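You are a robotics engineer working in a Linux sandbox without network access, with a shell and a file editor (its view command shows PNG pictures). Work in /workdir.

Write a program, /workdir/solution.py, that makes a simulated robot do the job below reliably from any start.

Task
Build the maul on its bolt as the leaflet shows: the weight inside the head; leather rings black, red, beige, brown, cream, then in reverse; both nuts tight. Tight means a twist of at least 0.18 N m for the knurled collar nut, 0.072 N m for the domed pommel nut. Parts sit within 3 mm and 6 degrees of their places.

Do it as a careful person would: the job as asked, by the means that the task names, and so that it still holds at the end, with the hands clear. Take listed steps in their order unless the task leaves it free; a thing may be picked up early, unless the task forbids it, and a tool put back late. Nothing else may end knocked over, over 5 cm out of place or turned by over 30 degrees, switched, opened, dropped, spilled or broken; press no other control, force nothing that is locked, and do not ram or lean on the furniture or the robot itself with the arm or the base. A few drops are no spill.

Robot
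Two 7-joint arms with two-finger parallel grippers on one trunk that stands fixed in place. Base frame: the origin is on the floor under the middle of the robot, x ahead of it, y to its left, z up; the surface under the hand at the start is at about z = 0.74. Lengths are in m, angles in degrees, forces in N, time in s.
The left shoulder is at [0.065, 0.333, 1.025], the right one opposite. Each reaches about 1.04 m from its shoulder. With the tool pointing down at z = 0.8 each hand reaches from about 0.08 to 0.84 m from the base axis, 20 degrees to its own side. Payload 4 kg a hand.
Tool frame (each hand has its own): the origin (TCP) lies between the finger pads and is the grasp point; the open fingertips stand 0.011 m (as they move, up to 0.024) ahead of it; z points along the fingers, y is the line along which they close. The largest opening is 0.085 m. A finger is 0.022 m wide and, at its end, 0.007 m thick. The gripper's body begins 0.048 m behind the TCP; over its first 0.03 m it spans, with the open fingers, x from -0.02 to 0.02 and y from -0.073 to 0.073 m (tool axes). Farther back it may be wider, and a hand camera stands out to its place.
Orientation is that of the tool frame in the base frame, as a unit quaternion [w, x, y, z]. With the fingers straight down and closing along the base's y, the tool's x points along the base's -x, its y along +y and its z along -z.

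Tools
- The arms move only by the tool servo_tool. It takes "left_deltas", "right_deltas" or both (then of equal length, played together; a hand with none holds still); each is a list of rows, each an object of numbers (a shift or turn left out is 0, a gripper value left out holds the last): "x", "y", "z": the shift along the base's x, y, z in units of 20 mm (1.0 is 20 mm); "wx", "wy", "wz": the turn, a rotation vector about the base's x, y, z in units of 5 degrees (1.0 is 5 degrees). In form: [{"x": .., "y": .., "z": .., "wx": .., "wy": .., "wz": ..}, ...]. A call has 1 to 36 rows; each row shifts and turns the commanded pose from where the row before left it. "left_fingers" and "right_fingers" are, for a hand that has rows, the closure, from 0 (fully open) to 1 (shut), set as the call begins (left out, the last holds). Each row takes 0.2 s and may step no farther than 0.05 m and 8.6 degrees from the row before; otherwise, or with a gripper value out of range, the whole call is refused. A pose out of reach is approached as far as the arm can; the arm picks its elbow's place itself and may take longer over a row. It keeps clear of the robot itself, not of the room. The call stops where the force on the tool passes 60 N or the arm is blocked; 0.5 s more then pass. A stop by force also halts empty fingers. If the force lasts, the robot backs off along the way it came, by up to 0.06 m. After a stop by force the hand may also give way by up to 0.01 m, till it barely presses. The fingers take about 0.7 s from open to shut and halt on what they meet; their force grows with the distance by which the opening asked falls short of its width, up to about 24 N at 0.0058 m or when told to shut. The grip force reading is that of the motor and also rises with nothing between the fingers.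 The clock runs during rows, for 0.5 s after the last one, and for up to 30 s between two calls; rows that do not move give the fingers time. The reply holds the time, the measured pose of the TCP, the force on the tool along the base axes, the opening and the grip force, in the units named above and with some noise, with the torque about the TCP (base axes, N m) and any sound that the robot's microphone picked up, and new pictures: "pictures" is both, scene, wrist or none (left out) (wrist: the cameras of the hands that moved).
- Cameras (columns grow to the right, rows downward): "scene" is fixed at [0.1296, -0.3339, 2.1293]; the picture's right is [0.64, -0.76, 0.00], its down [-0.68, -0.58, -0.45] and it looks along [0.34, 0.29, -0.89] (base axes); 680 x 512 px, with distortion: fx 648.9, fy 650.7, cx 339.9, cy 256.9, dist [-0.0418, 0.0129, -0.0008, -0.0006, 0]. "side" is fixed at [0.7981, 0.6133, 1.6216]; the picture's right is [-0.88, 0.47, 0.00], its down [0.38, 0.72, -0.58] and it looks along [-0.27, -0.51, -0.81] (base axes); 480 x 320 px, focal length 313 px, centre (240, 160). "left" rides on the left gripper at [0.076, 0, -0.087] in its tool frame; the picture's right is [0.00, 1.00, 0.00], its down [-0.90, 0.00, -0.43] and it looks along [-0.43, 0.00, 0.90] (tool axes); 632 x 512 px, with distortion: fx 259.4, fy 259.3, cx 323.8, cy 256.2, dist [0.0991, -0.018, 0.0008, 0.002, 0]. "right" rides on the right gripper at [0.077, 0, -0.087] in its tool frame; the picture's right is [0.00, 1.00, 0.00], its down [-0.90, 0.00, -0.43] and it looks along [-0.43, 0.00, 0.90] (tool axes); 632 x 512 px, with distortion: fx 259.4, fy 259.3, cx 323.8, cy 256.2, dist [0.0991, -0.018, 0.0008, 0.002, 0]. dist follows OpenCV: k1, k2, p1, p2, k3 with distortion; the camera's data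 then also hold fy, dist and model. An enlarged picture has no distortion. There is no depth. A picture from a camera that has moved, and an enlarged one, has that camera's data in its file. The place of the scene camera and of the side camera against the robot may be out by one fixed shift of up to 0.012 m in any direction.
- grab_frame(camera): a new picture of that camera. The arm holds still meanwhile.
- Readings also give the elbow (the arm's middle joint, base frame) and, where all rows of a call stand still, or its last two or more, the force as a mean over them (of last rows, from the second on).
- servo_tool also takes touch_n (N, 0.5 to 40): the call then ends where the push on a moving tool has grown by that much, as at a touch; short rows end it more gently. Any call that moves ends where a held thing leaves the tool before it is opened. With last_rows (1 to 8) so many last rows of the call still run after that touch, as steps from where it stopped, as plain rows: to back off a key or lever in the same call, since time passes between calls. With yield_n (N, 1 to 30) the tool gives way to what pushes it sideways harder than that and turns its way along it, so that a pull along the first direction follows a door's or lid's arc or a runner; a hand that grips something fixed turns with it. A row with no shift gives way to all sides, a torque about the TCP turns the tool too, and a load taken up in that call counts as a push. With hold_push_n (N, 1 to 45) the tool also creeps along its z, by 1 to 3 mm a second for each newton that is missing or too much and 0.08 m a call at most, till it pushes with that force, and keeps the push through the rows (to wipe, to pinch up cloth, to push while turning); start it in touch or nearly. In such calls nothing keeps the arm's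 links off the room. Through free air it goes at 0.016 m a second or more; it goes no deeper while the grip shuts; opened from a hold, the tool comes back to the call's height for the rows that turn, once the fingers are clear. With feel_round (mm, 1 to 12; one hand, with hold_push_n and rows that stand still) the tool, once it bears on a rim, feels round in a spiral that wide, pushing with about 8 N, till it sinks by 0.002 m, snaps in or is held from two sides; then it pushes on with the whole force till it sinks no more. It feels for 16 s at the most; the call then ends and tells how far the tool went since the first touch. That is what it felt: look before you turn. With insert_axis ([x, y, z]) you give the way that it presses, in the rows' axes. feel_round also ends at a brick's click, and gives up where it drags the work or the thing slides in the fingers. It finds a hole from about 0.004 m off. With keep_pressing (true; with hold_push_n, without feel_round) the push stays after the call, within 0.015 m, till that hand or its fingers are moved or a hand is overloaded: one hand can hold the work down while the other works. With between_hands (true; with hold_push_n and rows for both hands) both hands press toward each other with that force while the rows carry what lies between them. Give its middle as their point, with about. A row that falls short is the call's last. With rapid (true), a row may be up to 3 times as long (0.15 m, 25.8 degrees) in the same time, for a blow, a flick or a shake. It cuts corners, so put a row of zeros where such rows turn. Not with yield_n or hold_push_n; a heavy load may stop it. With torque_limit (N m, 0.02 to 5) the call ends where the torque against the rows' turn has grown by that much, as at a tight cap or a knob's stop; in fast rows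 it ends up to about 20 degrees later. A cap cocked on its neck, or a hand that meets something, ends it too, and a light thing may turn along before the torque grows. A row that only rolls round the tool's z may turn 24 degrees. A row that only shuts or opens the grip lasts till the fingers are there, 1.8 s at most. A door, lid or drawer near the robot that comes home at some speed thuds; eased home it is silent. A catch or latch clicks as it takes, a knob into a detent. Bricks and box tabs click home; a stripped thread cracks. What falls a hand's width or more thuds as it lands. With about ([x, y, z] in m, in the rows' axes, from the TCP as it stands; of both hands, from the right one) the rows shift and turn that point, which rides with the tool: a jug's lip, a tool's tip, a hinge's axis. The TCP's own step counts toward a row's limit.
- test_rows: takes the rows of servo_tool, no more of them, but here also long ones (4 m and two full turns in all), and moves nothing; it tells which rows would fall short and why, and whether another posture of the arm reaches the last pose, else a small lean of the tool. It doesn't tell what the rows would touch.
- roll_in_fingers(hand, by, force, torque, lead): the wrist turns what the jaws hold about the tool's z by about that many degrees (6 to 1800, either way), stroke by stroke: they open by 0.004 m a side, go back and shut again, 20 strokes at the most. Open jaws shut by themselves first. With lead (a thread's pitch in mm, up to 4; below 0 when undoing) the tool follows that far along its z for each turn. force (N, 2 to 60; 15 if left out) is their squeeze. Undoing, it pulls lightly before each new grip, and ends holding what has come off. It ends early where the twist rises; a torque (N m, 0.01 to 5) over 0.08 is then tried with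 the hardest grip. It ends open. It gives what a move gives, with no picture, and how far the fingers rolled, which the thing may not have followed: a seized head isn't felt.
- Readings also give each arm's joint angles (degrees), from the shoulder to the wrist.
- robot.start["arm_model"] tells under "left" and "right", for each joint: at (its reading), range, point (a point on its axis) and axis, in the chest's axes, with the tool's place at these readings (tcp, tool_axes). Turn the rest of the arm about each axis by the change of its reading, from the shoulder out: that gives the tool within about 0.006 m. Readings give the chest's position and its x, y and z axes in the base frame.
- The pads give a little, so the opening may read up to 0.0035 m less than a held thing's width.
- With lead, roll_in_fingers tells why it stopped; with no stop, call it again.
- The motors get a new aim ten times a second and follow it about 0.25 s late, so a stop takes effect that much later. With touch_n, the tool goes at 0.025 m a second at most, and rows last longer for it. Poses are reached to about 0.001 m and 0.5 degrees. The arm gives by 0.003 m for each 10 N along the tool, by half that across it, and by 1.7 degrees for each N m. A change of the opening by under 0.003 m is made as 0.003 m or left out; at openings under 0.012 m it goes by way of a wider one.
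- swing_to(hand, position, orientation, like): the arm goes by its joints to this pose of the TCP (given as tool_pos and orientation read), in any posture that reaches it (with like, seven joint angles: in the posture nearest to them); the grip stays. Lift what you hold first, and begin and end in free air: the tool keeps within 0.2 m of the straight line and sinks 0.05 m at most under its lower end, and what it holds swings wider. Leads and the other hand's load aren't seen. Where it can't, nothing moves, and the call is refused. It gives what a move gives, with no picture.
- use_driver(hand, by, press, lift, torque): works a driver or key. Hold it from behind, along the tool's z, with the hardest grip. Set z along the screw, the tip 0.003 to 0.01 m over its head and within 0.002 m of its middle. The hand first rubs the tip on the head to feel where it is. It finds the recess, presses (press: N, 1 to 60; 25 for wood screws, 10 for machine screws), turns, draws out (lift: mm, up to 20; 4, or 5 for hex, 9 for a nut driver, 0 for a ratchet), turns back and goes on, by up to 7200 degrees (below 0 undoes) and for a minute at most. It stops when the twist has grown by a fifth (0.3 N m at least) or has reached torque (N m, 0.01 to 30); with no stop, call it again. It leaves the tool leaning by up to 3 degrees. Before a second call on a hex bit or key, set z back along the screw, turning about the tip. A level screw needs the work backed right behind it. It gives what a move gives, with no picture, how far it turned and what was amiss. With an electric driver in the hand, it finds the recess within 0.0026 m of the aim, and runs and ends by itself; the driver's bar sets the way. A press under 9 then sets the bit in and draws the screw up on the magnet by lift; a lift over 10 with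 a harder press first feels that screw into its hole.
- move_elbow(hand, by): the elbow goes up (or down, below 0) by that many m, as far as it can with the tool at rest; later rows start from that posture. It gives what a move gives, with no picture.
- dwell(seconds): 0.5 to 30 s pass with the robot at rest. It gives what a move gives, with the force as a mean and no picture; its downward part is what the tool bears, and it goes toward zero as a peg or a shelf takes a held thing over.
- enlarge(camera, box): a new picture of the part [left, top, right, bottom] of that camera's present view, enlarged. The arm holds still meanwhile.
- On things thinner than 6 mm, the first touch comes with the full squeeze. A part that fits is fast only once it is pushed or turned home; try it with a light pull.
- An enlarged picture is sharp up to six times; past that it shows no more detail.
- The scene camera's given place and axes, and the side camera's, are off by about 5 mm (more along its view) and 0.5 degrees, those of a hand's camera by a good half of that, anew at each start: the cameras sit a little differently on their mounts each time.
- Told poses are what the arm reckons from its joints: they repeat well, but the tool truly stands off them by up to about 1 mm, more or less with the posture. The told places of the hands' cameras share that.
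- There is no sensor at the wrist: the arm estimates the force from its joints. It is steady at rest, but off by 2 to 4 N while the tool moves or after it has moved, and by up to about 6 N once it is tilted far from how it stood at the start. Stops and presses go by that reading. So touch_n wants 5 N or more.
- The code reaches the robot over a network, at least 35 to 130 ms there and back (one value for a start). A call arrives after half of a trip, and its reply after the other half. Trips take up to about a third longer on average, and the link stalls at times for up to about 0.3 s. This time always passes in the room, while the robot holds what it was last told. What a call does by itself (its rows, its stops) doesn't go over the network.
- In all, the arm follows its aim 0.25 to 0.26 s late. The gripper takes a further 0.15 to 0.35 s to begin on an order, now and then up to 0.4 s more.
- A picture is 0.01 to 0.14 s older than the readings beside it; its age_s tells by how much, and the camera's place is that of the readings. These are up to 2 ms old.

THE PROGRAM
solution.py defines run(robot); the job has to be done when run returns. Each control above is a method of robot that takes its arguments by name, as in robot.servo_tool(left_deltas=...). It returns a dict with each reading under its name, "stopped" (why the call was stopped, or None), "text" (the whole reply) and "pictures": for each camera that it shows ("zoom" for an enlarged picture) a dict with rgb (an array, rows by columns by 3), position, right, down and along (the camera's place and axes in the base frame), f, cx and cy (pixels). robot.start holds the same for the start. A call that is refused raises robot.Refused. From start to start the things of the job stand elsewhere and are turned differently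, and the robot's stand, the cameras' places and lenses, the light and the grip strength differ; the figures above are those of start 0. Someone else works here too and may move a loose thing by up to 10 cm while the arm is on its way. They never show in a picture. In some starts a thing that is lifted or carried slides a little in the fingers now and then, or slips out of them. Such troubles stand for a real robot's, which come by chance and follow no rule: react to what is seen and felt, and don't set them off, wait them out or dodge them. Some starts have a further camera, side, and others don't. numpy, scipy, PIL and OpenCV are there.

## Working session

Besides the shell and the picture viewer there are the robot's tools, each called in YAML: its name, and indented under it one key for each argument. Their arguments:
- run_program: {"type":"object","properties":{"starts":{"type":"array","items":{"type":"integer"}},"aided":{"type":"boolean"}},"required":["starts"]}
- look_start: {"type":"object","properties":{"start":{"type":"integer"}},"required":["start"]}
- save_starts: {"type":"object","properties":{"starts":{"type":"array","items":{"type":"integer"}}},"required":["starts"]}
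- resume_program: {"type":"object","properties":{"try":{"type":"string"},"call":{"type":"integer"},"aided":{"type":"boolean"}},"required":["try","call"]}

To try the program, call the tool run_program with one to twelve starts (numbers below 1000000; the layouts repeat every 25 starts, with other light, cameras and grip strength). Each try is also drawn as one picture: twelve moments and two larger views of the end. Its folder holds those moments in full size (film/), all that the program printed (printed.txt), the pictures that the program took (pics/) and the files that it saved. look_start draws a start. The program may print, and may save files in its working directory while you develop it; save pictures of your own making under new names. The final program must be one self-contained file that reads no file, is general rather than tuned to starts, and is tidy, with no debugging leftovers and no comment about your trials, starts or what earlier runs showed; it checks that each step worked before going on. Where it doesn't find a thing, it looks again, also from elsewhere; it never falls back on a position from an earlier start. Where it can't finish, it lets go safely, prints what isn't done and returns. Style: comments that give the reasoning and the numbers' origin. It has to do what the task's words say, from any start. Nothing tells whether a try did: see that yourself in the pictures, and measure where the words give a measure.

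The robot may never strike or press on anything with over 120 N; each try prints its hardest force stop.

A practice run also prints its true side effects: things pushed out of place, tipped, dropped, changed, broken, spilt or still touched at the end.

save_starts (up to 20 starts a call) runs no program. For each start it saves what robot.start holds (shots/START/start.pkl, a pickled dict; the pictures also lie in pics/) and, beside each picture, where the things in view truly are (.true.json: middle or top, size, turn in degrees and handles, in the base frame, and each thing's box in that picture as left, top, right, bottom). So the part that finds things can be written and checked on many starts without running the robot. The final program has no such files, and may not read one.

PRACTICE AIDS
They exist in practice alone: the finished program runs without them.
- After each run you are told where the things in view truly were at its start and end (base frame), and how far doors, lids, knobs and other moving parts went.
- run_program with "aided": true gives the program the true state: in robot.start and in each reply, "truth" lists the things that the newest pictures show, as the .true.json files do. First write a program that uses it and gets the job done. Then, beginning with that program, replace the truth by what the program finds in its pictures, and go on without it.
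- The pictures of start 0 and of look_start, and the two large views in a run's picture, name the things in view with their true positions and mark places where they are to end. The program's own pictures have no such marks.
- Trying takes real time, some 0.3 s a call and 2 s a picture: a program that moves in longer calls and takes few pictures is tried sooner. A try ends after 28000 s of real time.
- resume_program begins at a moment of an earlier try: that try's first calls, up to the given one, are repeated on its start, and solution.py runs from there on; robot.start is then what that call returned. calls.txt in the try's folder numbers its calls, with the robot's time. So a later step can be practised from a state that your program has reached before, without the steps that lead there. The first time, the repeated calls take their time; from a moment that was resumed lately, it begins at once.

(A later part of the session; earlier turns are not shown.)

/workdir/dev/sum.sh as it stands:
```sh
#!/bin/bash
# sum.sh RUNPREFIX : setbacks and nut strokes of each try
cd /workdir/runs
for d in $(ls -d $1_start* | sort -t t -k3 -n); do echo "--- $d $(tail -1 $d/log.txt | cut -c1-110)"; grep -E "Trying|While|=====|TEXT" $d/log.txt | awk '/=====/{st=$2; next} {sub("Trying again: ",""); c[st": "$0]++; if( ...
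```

run_program:
  starts: [1,3,4,14,16,23,5,18]
  aided: true

```text
start 1: the program ran to its end; ended at 6683 s after 3760 calls; force stops 0; side effects: none; picture: runs/033_start1/film.png
truly, at the start (base frame, m): brass head plate middle [0.625, 0.375, 0.759], turned -90.0 degrees; nylon head middle [0.734, 0.385, 0.774], turned -5.0 degrees; brass head plate middle [0.715, 0.295, 0.759], turned -90.0 degrees; steel weight middle [0.726, 0.188, 0.774], turned -1.0 degrees; black leather ring middle [0.484, -0.122, 0.751], turned -131.0 degrees; red leather ring middle [0.457, 0.331, 0.745], turned -33.0 degrees; beige leather ring middle [0.659, -0.129, 0.753], turned -95.0 degrees; brown leather ring middle [0.652, 0.255, 0.753], turned -137.0 degrees; cream leather ring middle [0.646, -0.253, 0.753], turned -41.0 degrees; cream leather ring middle [0.537, 0.403, 0.753], turned -61.0 degrees; brown leather ring middle [0.492, -0.362, 0.751], turned 125.0 degrees; beige leather ring middle [0.619, -0.367, 0.751], turned -148.0 degrees; red leather ring middle [0.333, -0.101, 0.745], turned -67.0 degrees; black leather ring middle [0.375, 0.375, 0.745], turned -39.0 degrees; butt washer middle [0.625, -0.315, 0.758], turned -90.0 degrees; knurled collar nut middle [0.571, 0.171, 0.754], turned -89.0 degrees
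truly, at the end (base frame, m): brass head plate middle [0.625, 0.031, 0.825], turned -100.0 degrees; nylon head middle [0.625, 0.03, 0.796], turned -49.0 degrees; brass head plate middle [0.626, 0.031, 0.767], turned -119.0 degrees; steel weight middle [0.625, 0.03, 0.796], turned -25.0 degrees; black leather ring middle [0.484, -0.122, 0.751], turned -131.0 degrees; red leather ring middle [0.457, 0.331, 0.745], turned -33.0 degrees; beige leather ring middle [0.659, -0.129, 0.753], turned -95.0 degrees; brown leather ring middle [0.652, 0.255, 0.753], turned -137.0 degrees; cream leather ring middle [0.646, -0.253, 0.753], turned -41.0 degrees; cream leather ring middle [0.537, 0.403, 0.753], turned -61.0 degrees; brown leather ring middle [0.492, -0.362, 0.751], turned 125.0 degrees; beige leather ring middle [0.619, -0.367, 0.751], turned -148.0 degrees; red leather ring middle [0.333, -0.101, 0.745], turned -67.0 degrees; black leather ring middle [0.375, 0.375, 0.745], turned -39.0 degrees; butt washer middle [0.625, -0.315, 0.758], turned -90.0 degrees; knurled collar nut middle [0.626, 0.031, 0.834], turned 39.0 degrees
Stopped: the collar nut would not go on. Not on the bolt: collar nut, black ring, red ring, beige ring, brown ring, cream ring, cream ring, brown ring

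start 3: the program ran to its end; ended at 405 s after 218 calls; force stops 0; side effects: none; picture: runs/033_start3/film.png
truly, at the start (base frame, m): brass head plate middle [0.627, 0.222, 0.759], turned -89.0 degrees; nylon head middle [0.741, 0.243, 0.774], turned -122.0 degrees; brass head plate middle [0.718, 0.144, 0.759], turned -89.0 degrees; steel weight middle [0.634, -0.03, 0.755], turned -178.0 degrees; black leather ring middle [0.419, -0.351, 0.745], turned 161.0 degrees; red leather ring middle [0.449, 0.141, 0.745], turned 63.0 degrees; beige leather ring middle [0.707, -0.368, 0.753], turned -10.0 degrees; brown leather ring middle [0.571, 0.084, 0.753], turned -2.0 degrees; cream leather ring middle [0.616, -0.377, 0.753], turned -144.0 degrees; cream leather ring middle [0.527, 0.206, 0.753], turned 27.0 degrees; brown leather ring middle [0.56, -0.499, 0.753], turned 140.0 degrees; beige leather ring middle [0.586, -0.291, 0.753], turned -55.0 degrees; red leather ring middle [0.494, -0.513, 0.751], turned -86.0 degrees; black leather ring middle [0.426, 0.027, 0.745], turned 129.0 degrees; butt washer middle [0.625, -0.465, 0.758], turned -90.0 degrees; knurled collar nut middle [0.615, 0.158, 0.754], turned 90.0 degrees
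truly, at the end (base frame, m): brass head plate middle [0.626, -0.12, 0.767], turned 139.0 degrees; nylon head middle [0.741, 0.243, 0.774], turned -122.0 degrees; brass head plate middle [0.718, 0.144, 0.759], turned -89.0 degrees; steel weight middle [0.634, -0.03, 0.755], turned -178.0 degrees; black leather ring middle [0.419, -0.351, 0.745], turned 161.0 degrees; red leather ring middle [0.449, 0.141, 0.745], turned 63.0 degrees; beige leather ring middle [0.707, -0.368, 0.753], turned -10.0 degrees; brown leather ring middle [0.571, 0.084, 0.753], turned -2.0 degrees; cream leather ring middle [0.616, -0.377, 0.753], turned -144.0 degrees; cream leather ring middle [0.527, 0.206, 0.753], turned 27.0 degrees; brown leather ring middle [0.56, -0.499, 0.753], turned 140.0 degrees; beige leather ring middle [0.586, -0.291, 0.753], turned -55.0 degrees; red leather ring middle [0.494, -0.513, 0.751], turned -86.0 degrees; black leather ring middle [0.426, 0.027, 0.745], turned 129.0 degrees; butt washer middle [0.625, -0.465, 0.758], turned -90.0 degrees; knurled collar nut middle [0.615, 0.158, 0.754], turned 90.0 degrees
Stopped: the steel weight would not go on. Not on the bolt: steel weight, nylon head, brass plate, collar nut, black ring, red ring, beige ring, brown

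start 4: the program ran to its end; ended at 1459 s after 904 calls; force stops 0; side effects: none; picture: runs/033_start4/film.png
truly, at the start (base frame, m): brass head plate middle [0.725, 0.275, 0.759], turned -90.0 degrees; nylon head middle [0.815, 0.275, 0.774], turned -90.0 degrees; brass head plate middle [0.815, 0.195, 0.759], turned -90.0 degrees; steel weight middle [0.747, 0.136, 0.774], turned -19.0 degrees; black leather ring middle [0.594, -0.208, 0.751], turned 72.0 degrees; red leather ring middle [0.621, 0.312, 0.753], turned -79.0 degrees; beige leather ring middle [0.729, -0.366, 0.753], turned 176.0 degrees; brown leather ring middle [0.689, 0.123, 0.753], turned 37.0 degrees; cream leather ring middle [0.661, -0.444, 0.753], turned -131.0 degrees; cream leather ring middle [0.66, 0.198, 0.753], turned 93.0 degrees; brown leather ring middle [0.656, -0.386, 0.753], turned 87.0 degrees; beige leather ring middle [0.753, -0.205, 0.751], turned -29.0 degrees; red leather ring middle [0.529, -0.261, 0.745], turned -149.0 degrees; black leather ring middle [0.522, 0.124, 0.745], turned 40.0 degrees; butt washer middle [0.725, -0.415, 0.758], turned -90.0 degrees; knurled collar nut middle [0.725, 0.195, 0.754], turned -90.0 degrees
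truly, at the end (base frame, m): brass head plate middle [0.724, -0.07, 0.767], turned -116.0 degrees; nylon head middle [0.724, -0.069, 0.796], turned -119.0 degrees; brass head plate middle [0.725, -0.07, 0.825], turned -116.0 degrees; steel weight middle [0.725, -0.07, 0.796], turned -38.0 degrees; black leather ring middle [0.725, -0.07, 0.934], turned -21.0 degrees; red leather ring middle [0.725, -0.07, 0.925], turned -123.0 degrees; beige leather ring middle [0.725, -0.07, 0.915], turned 122.0 degrees; brown leather ring middle [0.725, -0.07, 0.905], turned 13.0 degrees; cream leather ring middle [0.725, -0.07, 0.895], turned -108.0 degrees; cream leather ring middle [0.725, -0.07, 0.885], turned 67.0 degrees; brown leather ring middle [0.725, -0.07, 0.875], turned 107.0 degrees; beige leather ring middle [0.725, -0.07, 0.865], turned -61.0 degrees; red leather ring middle [0.725, -0.07, 0.855], turned -135.0 degrees; black leather ring middle [0.725, -0.07, 0.845], turned 32.0 degrees; butt washer middle [0.725, -0.07, 0.942], turned -79.0 degrees; knurled collar nut middle [0.725, -0.07, 0.834], turned -120.0 degrees
The maul is built and both nuts are tight.

start 14: the program ran to its end; ended at 1539 s after 946 calls; force stops 0; side effects: none; picture: runs/033_start14/film.png
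truly, at the start (base frame, m): brass head plate middle [0.675, 0.175, 0.759], turned -90.0 degrees; nylon head middle [0.765, 0.175, 0.774], turned -90.0 degrees; brass head plate middle [0.765, 0.095, 0.759], turned -90.0 degrees; steel weight middle [0.792, -0.018, 0.774], turned 92.0 degrees; black leather ring middle [0.423, -0.49, 0.745], turned 160.0 degrees; red leather ring middle [0.445, -0.012, 0.745], turned -141.0 degrees; beige leather ring middle [0.744, -0.443, 0.753], turned 165.0 degrees; brown leather ring middle [0.636, 0.003, 0.753], turned -15.0 degrees; cream leather ring middle [0.705, -0.311, 0.753], turned -143.0 degrees; cream leather ring middle [0.56, -0.014, 0.753], turned -143.0 degrees; brown leather ring middle [0.486, -0.316, 0.745], turned -82.0 degrees; beige leather ring middle [0.668, -0.379, 0.753], turned -89.0 degrees; red leather ring middle [0.566, -0.437, 0.753], turned 3.0 degrees; black leather ring middle [0.508, 0.071, 0.745], turned 52.0 degrees; butt washer middle [0.675, -0.515, 0.758], turned -90.0 degrees; knurled collar nut middle [0.706, 0.007, 0.754], turned -31.0 degrees
truly, at the end (base frame, m): brass head plate middle [0.675, -0.17, 0.767], turned -118.0 degrees; nylon head middle [0.675, -0.171, 0.796], turned -120.0 degrees; brass head plate middle [0.675, -0.171, 0.825], turned -115.0 degrees; steel weight middle [0.675, -0.171, 0.796], turned 75.0 degrees; black leather ring middle [0.675, -0.171, 0.845], turned 130.0 degrees; red leather ring middle [0.676, -0.17, 0.925], turned -104.0 degrees; beige leather ring middle [0.675, -0.17, 0.915], turned 169.0 degrees; brown leather ring middle [0.675, -0.17, 0.905], turned -59.0 degrees; cream leather ring middle [0.675, -0.17, 0.885], turned -173.0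 degrees; cream leather ring middle [0.675, -0.17, 0.895], turned -162.0 degrees; brown leather ring middle [0.675, -0.17, 0.875], turned -22.0 degrees; beige leather ring middle [0.675, -0.17, 0.865], turned -79.0 degrees; red leather ring middle [0.675, -0.17, 0.855], turned 21.0 degrees; black leather ring middle [0.675, -0.17, 0.934], turned 20.0 degrees; butt washer middle [0.675, -0.171, 0.942], turned -88.0 degrees; knurled collar nut middle [0.675, -0.17, 0.834], turned -60.0 degrees
The maul is built and both nuts are tight.

start 16: the program ran to its end; ended at 1894 s after 1136 calls; force stops 0; side effects: none; picture: runs/033_start16/film.png
truly, at the start (base frame, m): brass head plate middle [0.633, 0.186, 0.759], turned -91.0 degrees; nylon head middle [0.708, 0.22, 0.774], turned -57.0 degrees; brass head plate middle [0.722, 0.105, 0.759], turned -91.0 degrees; steel weight middle [0.726, -0.01, 0.774], turned 39.0 degrees; black leather ring middle [0.454, -0.388, 0.745], turned -172.0 degrees; red leather ring middle [0.397, 0.149, 0.745], turned 74.0 degrees; beige leather ring middle [0.753, -0.458, 0.753], turned -142.0 degrees; brown leather ring middle [0.632, 0.051, 0.753], turned -23.0 degrees; cream leather ring middle [0.725, -0.398, 0.753], turned -123.0 degrees; cream leather ring middle [0.473, 0.089, 0.745], turned 3.0 degrees; brown leather ring middle [0.517, -0.335, 0.753], turned 146.0 degrees; beige leather ring middle [0.684, -0.456, 0.753], turned 57.0 degrees; red leather ring middle [0.393, -0.469, 0.745], turned -114.0 degrees; black leather ring middle [0.492, 0.021, 0.751], turned -106.0 degrees; butt washer middle [0.626, -0.508, 0.758], turned -92.0 degrees; knurled collar nut middle [0.57, 0.097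, 0.754], turned 91.0 degrees
truly, at the end (base frame, m): brass head plate middle [0.625, -0.169, 0.825], turned 121.0 degrees; nylon head middle [0.626, -0.169, 0.796], turned -101.0 degrees; brass head plate middle [0.626, -0.17, 0.767], turned -134.0 degrees; steel weight middle [0.626, -0.169, 0.796], turned 17.0 degrees; black leather ring middle [0.625, -0.169, 0.845], turned -91.0 degrees; red leather ring middle [0.625, -0.17, 0.924], turned -22.0 degrees; beige leather ring middle [0.625, -0.169, 0.865], turned -128.0 degrees; brown leather ring middle [0.625, -0.169, 0.875], turned -53.0 degrees; cream leather ring middle [0.625, -0.169, 0.885], turned -166.0 degrees; cream leather ring middle [0.625, -0.169, 0.895], turned -74.0 degrees; brown leather ring middle [0.625, -0.169, 0.905], turned 82.0 degrees; beige leather ring middle [0.625, -0.17, 0.914], turned 35.0 degrees; red leather ring middle [0.625, -0.17, 0.855], turned -160.0 degrees; black leather ring middle [0.625, -0.17, 0.934], turned -28.0 degrees; butt washer middle [0.625, -0.17, 0.942], turned -89.0 degrees; knurled collar nut middle [0.625, -0.17, 0.834], turned 20.0 degrees
The maul is built and both nuts are tight.

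start 23: the program ran to its end; ended at 823 s after 496 calls; force stops 0; side effects: maul ring is still touched; picture: runs/033_start23/film.png
truly, at the start (base frame, m): brass head plate middle [0.675, 0.375, 0.759], turned -90.0 degrees; nylon head middle [0.765, 0.375, 0.774], turned -90.0 degrees; brass head plate middle [0.765, 0.295, 0.759], turned -90.0 degrees; steel weight middle [0.802, 0.198, 0.774], turned 53.0 degrees; black leather ring middle [0.551, -0.281, 0.753], turned 13.0 degrees; red leather ring middle [0.499, 0.17, 0.745], turned -68.0 degrees; beige leather ring middle [0.753, -0.181, 0.753], turned -57.0 degrees; brown leather ring middle [0.675, 0.215, 0.753], turned -90.0 degrees; cream leather ring middle [0.691, -0.247, 0.753], turned -117.0 degrees; cream leather ring middle [0.604, 0.181, 0.753], turned 129.0 degrees; brown leather ring middle [0.537, -0.196, 0.751], turned -114.0 degrees; beige leather ring middle [0.617, -0.359, 0.753], turned 91.0 degrees; red leather ring middle [0.484, -0.125, 0.745], turned -159.0 degrees; black leather ring middle [0.533, 0.354, 0.75], turned -113.0 degrees; butt washer middle [0.68, -0.324, 0.758], turned -89.0 degrees; knurled collar nut middle [0.626, 0.277, 0.754], turned -103.0 degrees
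truly, at the end (base frame, m): brass head plate middle [0.675, 0.029, 0.767], turned -124.0 degrees; nylon head middle [0.676, 0.029, 0.796], turned -123.0 degrees; brass head plate middle [0.675, 0.029, 0.825], turned -113.0 degrees; steel weight middle [0.675, 0.029, 0.796], turned 35.0 degrees; black leather ring middle [0.675, 0.03, 0.845], turned 38.0 degrees; red leather ring middle [0.675, 0.03, 0.855], turned -20.0 degrees; beige leather ring middle [0.675, 0.029, 0.865], turned -36.0 degrees; brown leather ring middle [0.675, 0.214, 1.03], turned -91.0 degrees; cream leather ring middle [0.691, -0.247, 0.753], turned -117.0 degrees; cream leather ring middle [0.604, 0.181, 0.753], turned 129.0 degrees; brown leather ring middle [0.537, -0.196, 0.751], turned -114.0 degrees; beige leather ring middle [0.617, -0.359, 0.753], turned 91.0 degrees; red leather ring middle [0.484, -0.125, 0.745], turned -159.0 degrees; black leather ring middle [0.533, 0.354, 0.75], turned -113.0 degrees; butt washer middle [0.68, -0.324, 0.758], turned -89.0 degrees; knurled collar nut middle [0.675, 0.03, 0.834], turned -137.0 degrees
Stopped: the brown ring would not go on. Not on the bolt: brown ring, cream ring, cream ring, brown ring, beige ring, red ring, black ring, butt washe
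While standing back: the left arm did not get to where it was sent.
While standing back: the left arm did not get to where it was sent.
While standing back: the left arm did not get to where it was sent.

start 5: the program ran to its end; ended at 368 s after 219 calls; force stops 0; side effects: none; picture: runs/033_start5/film.png
truly, at the start (base frame, m): brass head plate middle [0.675, 0.225, 0.759], turned -90.0 degrees; nylon head middle [0.776, 0.035, 0.774], turned 95.0 degrees; brass head plate middle [0.765, 0.145, 0.759], turned -90.0 degrees; steel weight middle [0.696, -0.01, 0.755], turned 179.0 degrees; black leather ring middle [0.554, -0.466, 0.753], turned 169.0 degrees; red leather ring middle [0.445, 0.035, 0.745], turned -38.0 degrees; beige leather ring middle [0.785, -0.253, 0.751], turned 78.0 degrees; brown leather ring middle [0.797, 0.217, 0.753], turned -130.0 degrees; cream leather ring middle [0.742, -0.33, 0.753], turned -80.0 degrees; cream leather ring middle [0.489, 0.094, 0.745], turned -21.0 degrees; brown leather ring middle [0.543, -0.275, 0.753], turned -54.0 degrees; beige leather ring middle [0.667, -0.363, 0.753], turned -86.0 degrees; red leather ring middle [0.415, -0.355, 0.745], turned 7.0 degrees; black leather ring middle [0.421, 0.161, 0.745], turned 49.0 degrees; butt washer middle [0.675, -0.465, 0.758], turned -90.0 degrees; knurled collar nut middle [0.703, 0.112, 0.754], turned 29.0 degrees
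truly, at the end (base frame, m): brass head plate middle [0.675, -0.121, 0.767], turned -117.0 degrees; nylon head middle [0.776, 0.035, 0.774], turned 95.0 degrees; brass head plate middle [0.765, 0.145, 0.759], turned -90.0 degrees; steel weight middle [0.696, -0.01, 0.755], turned 179.0 degrees; black leather ring middle [0.554, -0.466, 0.753], turned 169.0 degrees; red leather ring middle [0.445, 0.035, 0.745], turned -38.0 degrees; beige leather ring middle [0.785, -0.253, 0.751], turned 78.0 degrees; brown leather ring middle [0.797, 0.217, 0.753], turned -130.0 degrees; cream leather ring middle [0.742, -0.33, 0.753], turned -80.0 degrees; cream leather ring middle [0.489, 0.094, 0.745], turned -21.0 degrees; brown leather ring middle [0.543, -0.275, 0.753], turned -54.0 degrees; beige leather ring middle [0.667, -0.363, 0.753], turned -86.0 degrees; red leather ring middle [0.415, -0.355, 0.745], turned 7.0 degrees; black leather ring middle [0.421, 0.161, 0.745], turned 49.0 degrees; butt washer middle [0.675, -0.465, 0.758], turned -90.0 degrees; knurled collar nut middle [0.703, 0.112, 0.754], turned 29.0 degrees
Stopped: the steel weight would not go on. Not on the bolt: steel weight, nylon head, brass plate, collar nut, black ring, red ring, beige ring, brown

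start 18: the program ran to its end; ended at 363 s after 199 calls; force stops 0; side effects: none; picture: runs/033_start18/film.png
truly, at the start (base frame, m): brass head plate middle [0.625, 0.434, 0.759], turned -87.0 degrees; nylon head middle [0.771, 0.44, 0.772], turned 10.0 degrees; brass head plate middle [0.719, 0.358, 0.759], turned -87.0 degrees; steel weight middle [0.627, 0.186, 0.755], turned -177.0 degrees; black leather ring middle [0.485, -0.19, 0.751], turned -62.0 degrees; red leather ring middle [0.441, 0.393, 0.745], turned 16.0 degrees; beige leather ring middle [0.765, -0.28, 0.751], turned -116.0 degrees; brown leather ring middle [0.633, 0.318, 0.753], turned -102.0 degrees; cream leather ring middle [0.732, -0.218, 0.753], turned 159.0 degrees; cream leather ring middle [0.55, 0.48, 0.751], turned -172.0 degrees; brown leather ring middle [0.375, -0.068, 0.745], turned 94.0 degrees; beige leather ring middle [0.614, -0.055, 0.751], turned 101.0 degrees; red leather ring middle [0.516, -0.132, 0.753], turned -68.0 degrees; black leather ring middle [0.441, 0.211, 0.745], turned -41.0 degrees; butt washer middle [0.625, -0.265, 0.758], turned -90.0 degrees; knurled collar nut middle [0.703, 0.241, 0.754], turned -127.0 degrees
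truly, at the end (base frame, m): brass head plate middle [0.625, 0.079, 0.767], turned -123.0 degrees; nylon head middle [0.771, 0.44, 0.772], turned 10.0 degrees; brass head plate middle [0.719, 0.358, 0.759], turned -87.0 degrees; steel weight middle [0.627, 0.186, 0.755], turned -177.0 degrees; black leather ring middle [0.485, -0.19, 0.751], turned -62.0 degrees; red leather ring middle [0.441, 0.393, 0.745], turned 16.0 degrees; beige leather ring middle [0.765, -0.28, 0.751], turned -116.0 degrees; brown leather ring middle [0.633, 0.318, 0.753], turned -102.0 degrees; cream leather ring middle [0.732, -0.218, 0.753], turned 159.0 degrees; cream leather ring middle [0.55, 0.48, 0.751], turned -172.0 degrees; brown leather ring middle [0.375, -0.068, 0.745], turned 94.0 degrees; beige leather ring middle [0.614, -0.055, 0.751], turned 101.0 degrees; red leather ring middle [0.516, -0.132, 0.753], turned -68.0 degrees; black leather ring middle [0.441, 0.211, 0.745], turned -41.0 degrees; butt washer middle [0.625, -0.265, 0.758], turned -90.0 degrees; knurled collar nut middle [0.703, 0.241, 0.754], turned -127.0 degrees
Stopped: the steel weight would not go on. Not on the bolt: steel weight, nylon head, brass plate, collar nut, black ring, red ring, beige ring, brown
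```

```bash
/workdir/dev/sum.sh 033
```

```text
--- 033_start1 Stopped: the collar nut would not go on. Not on the bolt: collar nut, black ring, red ring, beige ring, brown 
   1x 4: TEXT heard: thud
   3x 4: the collar nut slipped out of the fingers.
   1x 4: the fingers shut to 9.5 mm on the collar nut.
49/19/10 89/10/10 226/17/10 352/5/10 487/16/10 676/9/10 706/29/10 753/17/10 780/27/10 928/27/10 1105/27/10 1451/17/10 1648/17/10 1757/18/10 1779/22/10 1857/18/10 44/14/10 58/13/10 219/10/10 256/7/10 325/8/10 397/11/10 486/29/10 509/22/10 832/23/10 919/27/10 98
--- 033_start3 Stopped: the steel weight would not go on. Not on the bolt: steel weight, nylon head, brass plate, collar nut,
   1x 0: TEXT heard: thud
   1x 0: the brass plate slipped out of the fingers.
   12x 1: the steel weight is no longer where it was.

--- 033_start4 The maul is built and both nuts are tight.
   1x 16: the pommel nut slipped out of the fingers.
2021/4/10 2038/17/10 2042/3/10 2091/19/10 2106/15/10 2167/1/10 2170/2/10 2173/3/10 2004/27/10 2081/16/10 2105/23/10 2107/2/10 2115/8/10 2122/7/10 2127/4/10 2128/1/10 
--- 033_start5 Stopped: the steel weight would not go on. Not on the bolt: steel weight, nylon head, brass plate, collar nut,
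   2x 1: the steel weight is no longer where it was.
   10x 1: there is no room round the steel weight.

--- 033_start14 The maul is built and both nuts are tight.
   1x 9: TEXT heard: thud
   1x 9: the cream ring slipped out of the fingers.
   1x 16: TEXT heard: thud
   1x 16: the pommel nut slipped out of the fingers.
2012/23/10 2085/12/10 2088/2/10 2109/21/10 2166/27/10 2173/6/10 2175/1/10 2185/10/10 2189/3/10 2194/5/10 2199/4/10 1930/14/10 2017/27/10 2064/17/10 2071/6/10 2095/23/10 2140/15/10 2147/6/10 2163/15/10 2165/2/10 2167/2/10 2169/2/10 
--- 033_start16 The maul is built and both nuts are tight.
   1x 3: TEXT heard: thud
   1x 3: the brass plate slipped out of the fingers.
   1x 4: the collar nut slipped out of the fingers.
   1x 9: TEXT heard: thud, thud
   1x 9: the cream ring slipped out of the fingers.
   1x 12: TEXT heard: thud
   1x 12: the beige ring slipped out of the fingers.
2047/10/10 2058/11/10 2167/19/10 2171/4/10 2196/24/10 2235/9/10 2317/23/10 2324/6/10 2330/6/10 2357/27/10 2389/1/10 2401/12/10 2432/1/10 2445/13/10 2479/3/10 2540/0/10 2571/2/10 2573/1/10 2576/3/10 2101/4/10 2116/14/10 2167/21/10 2217/20/10 2227/9/10 2243/16/1
--- 033_start18 Stopped: the steel weight would not go on. Not on the bolt: steel weight, nylon head, brass plate, collar nut,
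   12x 1: the steel weight is no longer where it was.

--- 033_start23 While standing back: the left arm did not get to where it was sent.
   12x 8: the left arm did not get to where it was sent.
   3x 8: While standing back: the left arm did not get to where it was sent.
2158/16/10 2162/3/10 2165/3/10 2167/1/10 
```

```bash
cd /workdir/runs; sed -n '/===== 4/,$p' 033_start1/log.txt | grep -v "miss \[\|STOP stopped in row.*torque\|^stroke" | cut -c1-150 | head -48; grep -E "^stroke|^on bolt" 033_start1/log.txt | awk '/^on bolt/{print "\n", $0; next} $8=="False"{printf "%d/%d ", $6, $7}' | tail -14 | cut -c1-260
```

```text
===== 4 collar nut 244.8 44.7
checkpoint 4 step t 244.8
identify collar nut [620.6 -363.2 749.3] 12.5 0.364 {err 49.6 -534.2 -4.7 tilt 0 yaw -89.0} colour [11.3 41.0 -19.4]
identify collar nut [719.8 -155.0 753.9] 0 0.282 {err 148.8 -326.0 -0.1 tilt 0 yaw -89.0} colour [-23.0 39.5 -47.3]
identify collar nut [659.4 -126.6 753.9] 0 0.309 {err 88.4 -297.6 -0.1 tilt 0 yaw -89.0} colour [17.6 38.8 -14.0]
identify collar nut [627.2 383.4 764.0] 89.8 0.413 {err 56.2 212.4 10.0 tilt 0 yaw -89.0} colour [15.2 34.1 -5.0]
identify collar nut [708.5 305.7 764.4] 85.6 0.342 {err 137.5 134.7 10.4 tilt 0 yaw -89.0} colour [10.8 36.8 -10.7]
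identify collar nut [571.6 172.1 754.0] 0 0.724 {err 0.6 1.1 0.0 tilt 0 yaw -89.0} colour [21.7 39.2 -52.4]
closer [572.5 172.2 754.5] 0 0.838 {err 1.5 1.2 0.5 tilt 0 yaw -89.0}
final [572.5 172.2 754.5] 0 0.838 {err 1.5 1.2 0.5 tilt 0 yaw -89.0}
grasp left az 0 lean 50 roll 0 overhang -1.5
in hand [-0.0 0.0 -0.2] 50.0 0.863 w 0.0318 {err 0.9 0.8 0.7 tilt 0 yaw -89.0}
left STOP stopped in row 5 (left hand): the held thing left the tool; the commanded pose is now the measured one [0.560 0.176 0.939] [-1.9 2.2 1.1]
TEXT heard: thud
Trying again: the collar nut slipped out of the fingers.
identify collar nut [719.7 -155.2 753.9] 0 0.279 {err 144.7 -326.2 -0.1 tilt 0 yaw -80.0} colour [-21.1 40.1 -47.1]
identify collar nut [620.6 -363.4 749.3] 13.0 0.361 {err 45.6 -534.4 -4.7 tilt 0 yaw -80.0} colour [12.3 40.5 -19.3]
identify collar nut [627.3 383.6 764.0] 89.5 0.416 {err 52.3 212.6 10.0 tilt 0 yaw -80.0} colour [16.0 34.2 -5.6]
identify collar nut [575.3 171.9 754.0] 0 0.728 {err 0.3 0.9 0.0 tilt 0 yaw -80.0} colour [24.4 39.0 -52.0]
closer [576.4 172.0 754.4] 0 0.849 {err 1.4 1.0 0.4 tilt 0 yaw -80.0}
final [576.4 172.0 754.4] 0 0.849 {err 1.4 1.0 0.4 tilt 0 yaw -80.0}
grasp left az 0 lean 50 roll 0 overhang -1.5
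left STOP stopped in row 5 (left hand): the held thing left the tool; the commanded pose is now the measured one [0.566 0.176 0.814] [-2.1 2.3 0.0]
Trying again: the collar nut slipped out of the fingers.
identify collar nut [719.8 -155.2 753.9] 0 0.269 {err 145.8 -328.2 -0.1 tilt 0 yaw -80.0} colour [-21.4 39.9 -47.5]
identify collar nut [620.5 -363.4 749.4] 12.4 0.349 {err 46.5 -536.4 -4.6 tilt 0 yaw -80.0} colour [12.4 40.8 -19.1]
identify collar nut [627.0 383.3 764.0] 90.0 0.412 {err 53.0 210.3 10.0 tilt 0 yaw -80.0} colour [15.1 34.0 -5.0]
identify collar nut [708.2 305.8 764.2] 84.9 0.333 {err 134.2 132.8 10.2 tilt 0 yaw -80.0} colour [10.0 35.9 -9.7]
identify collar nut [575.1 173.7 754.0] 0 0.71 {err 1.1 0.7 0.0 tilt 0 yaw -80.0} colour [23.2 38.9 -52.7]
closer [575.2 174.2 754.4] 0 0.798 {err 1.2 1.2 0.4 tilt 0 yaw -80.0}
closer [575.4 173.6 754.8] 0 0.808 {err 1.4 0.6 0.8 tilt 0 yaw -80.0}
  foot 748.6 748.0
final [575.4 173.6 754.8] 0 0.808 {err 1.4 0.6 0.8 tilt 0 yaw -80.0}
grasp left az 45.0 lean 50 roll 0 overhang -1.5
left STOP stopped in row 5 (left hand): the held thing left the tool; the commanded pose is now the measured one [0.564 0.168 0.824] [-2.3 3.4 -2.1]
Trying again: the collar nut slipped out of the fingers.
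identify collar nut [721.5 -154.2 758.5] 21.5 0.295 {err 147.5 -327.2 4.5 tilt 0 yaw -80.0} colour [-20.7 39.4 -46.2]
identify collar nut [620.6 -363.3 749.3] 10.3 0.35 {err 46.6 -536.3 -4.7 tilt 0 yaw -80.0} colour [12.9 40.8 -19.8]
identify collar nut [659.5 -125.6 746.0] 0 0.307 {err 85.5 -298.6 -8.0 tilt 0 yaw -80.0} colour [18.7 33.8 -12.3]
identify collar nut [568.4 147.4 746.0] 0 0.695 {err -5.6 -25.6 -8.0 tilt 0 yaw -80.0} colour [26.6 39.2 -53.6]
closer [570.2 146.5 746.4] 0 0.813 {err -3.8 -26.5 -7.6 tilt 0 yaw -80.0}
closer [569.7 146.5 746.5] 0 0.835 {err -4.3 -26.5 -7.5 tilt 0 yaw -80.0}
  foot 740.5 740.0
final [569.7 146.5 746.5] 0 0.835 {err -4.3 -26.5 -7.5 tilt 0 yaw -80.0}
grasp left az -60.0 lean 50 roll 1.39e-17 overhang -1.5
in hand [-0.1 0.0 0.3] 49.8 0.878 w 0.0315 {err 1.6 0.2 1.3 tilt 180 yaw 56.0}
line up [-0.0 -0.0 0.1] 49.9 0.876 tip [0.0 0.3 0.0] 0.924
  lowered 956.5 short 0 F [-2.5 1.6 1.4] {err -22.3 12.2 -16.2 tilt 180 yaw 109.0}
77/17 110/4 214/14 437/13 597/10 755/7 920/15 1466/4 1517/20 1526/9 1676/29 1848/23 
 on bolt [0.0 1.3 1.2] 0.62 {err 1.6 1.6 1.2 tilt 180 yaw 101.0}

 on bolt [-0.016 1.198 1.128] 0.622 {err 1.5 1.6 1.1 tilt 180 yaw 101.0}
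49/19 245/16 292/17 380/28 391/11 445/23 532/27 676/24 704/28 868/13 1291/4 1376/24 1456/19 1583/8 1620/6 1868/8 
 on bolt [0.8 1.2 1.0] 0.625 {err 1.4 1.6 1.0 tilt 180 yaw 14.0}

 on bolt [0.8 1.5 0.8] 0.633 {err 1.3 1.8 0.8 tilt 180 yaw 14.0}
58/28 177/28 344/17 391/17 404/12 683/9 787/13 1078/21 1182/14 1378/15 1550/22 1862/12 1886/24 
 on bolt [0.2 1.5 1.2] 0.613 {err 1.8 1.9 1.2 tilt 180 yaw -117.0}

 on bolt [0.3 1.6 1.1] 0.622 {err 1.8 1.9 1.1 tilt 180 yaw -117.0}
228/18 312/23 388/15 651/22 917/25 1146/19 1347/20 1369/22 1425/25 1445/19 1501/26 1677/25 1764/27 
 on bolt [0.7 1.8 0.5] 0.607 {err 1.2 2.2 0.5 tilt 180 yaw 39.0}
```

```bash
cd /workdir/runs; for s in 3 5 18; do sed -n '/===== 1/,$p' 033_start$s/log.txt | grep -v "miss \[" | cut -c1-140 | sed -n '3,7p'; echo; done; sed -n '/===== 8/,$p' 033_start23/log.txt | cut -c1-170 | sed -n '3,14p'
```

```text
identify steel weight [635.1 -30.5 766.3] 85.2 0.563 {err 1.1 -0.5 11.3 tilt 90 yaw -178.0} colour [-17.5 19.2 13.2]
closer [634.7 -28.5 776.0] 0 0.125 {err 0.7 1.5 21.0 tilt 90 yaw -178.0}
Trying again: the steel weight is no longer where it was.
identify steel weight [634.7 -30.5 766.1] 84.9 0.565 {err 0.7 -0.5 11.1 tilt 90 yaw -178.0} colour [-17.8 19.1 13.4]
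closer [635.0 -38.3 766.0] 0 0.109 {err 1.0 -8.3 11.0 tilt 90 yaw -178.0}

identify steel weight [694.7 -8.4 764.4] 87.4 0.5 {err -1.3 1.6 9.4 tilt 90 yaw 179.0} colour [-11.7 18.6 15.5]
closer [696.2 -14.7 756.9] 86.0 0.2 {err 0.2 -4.7 1.9 tilt 90 yaw 179.0}
Trying again: the steel weight is no longer where it was.
identify steel weight [694.6 -7.3 764.5] 87.9 0.515 {err -1.4 2.7 9.5 tilt 90 yaw 179.0} colour [-11.9 18.7 14.4]
closer [696.7 -10.7 755.0] 89.7 0.691 {err 0.7 -0.7 0.0 tilt 90 yaw 179.0}

identify steel weight [621.2 184.7 767.3] 85.5 0.552 {err -5.8 -1.3 12.3 tilt 90 yaw -177.0} colour [-12.9 18.8 13.9]
closer [627.1 171.2 756.7] 86.1 0.14 {err 0.1 -14.8 1.7 tilt 90 yaw -177.0}
Trying again: the steel weight is no longer where it was.
identify steel weight [621.2 184.8 767.2] 85.6 0.551 {err -5.8 -1.2 12.2 tilt 90 yaw -177.0} colour [-12.7 18.8 13.7]
closer [626.5 187.9 766.0] 0 0.125 {err -0.5 1.9 11.0 tilt 90 yaw -177.0}

identify brown ring [676.8 213.2 755.6] 7.67 0.785 {err 1.8 -1.8 2.6 tilt 0 yaw -90.0} colour [-57.3 57.8 -9.4]
closer [676.2 213.5 753.4] 0 0.804 {err 1.2 -1.5 0.4 tilt 0 yaw -90.0}
closer [676.5 213.7 753.2] 0 0.916 {err 1.5 -1.3 0.2 tilt 0 yaw -90.0}
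  foot 747.2 748.0
final [676.5 213.7 753.2] 0 0.916 {err 1.5 -1.3 0.2 tilt 0 yaw -90.0}
grasp left az 0 lean 50 roll 0 overhang -1.5
in hand [-1.5 -0.1 -0.3] 49.7 0.836 w 0.0326 {err 0.9 -0.7 0.1 tilt 0 yaw -91.0}
swing refused [40.7 18.7 39.5 109.1 108.8 -14.8 -113.2] [25.6 26.7 -0.4 92.0 -0.8 11.6 1.1]
swing refused [40.7 18.7 39.5 109.1 108.8 -14.8 -113.2] [-0.9 4.0 -0.0 98.1 -0.3 62.9 1.0]
Trying again: the left arm did not get to where it was sent.
set down at [0.520 0.138 0.745] lean 49.7
swing refused [40.7 18.7 39.5 109.1 108.8 -14.8 -113.2] [54.1 22.6 2.7 98.7 53.6 69.0 -113.8]
```

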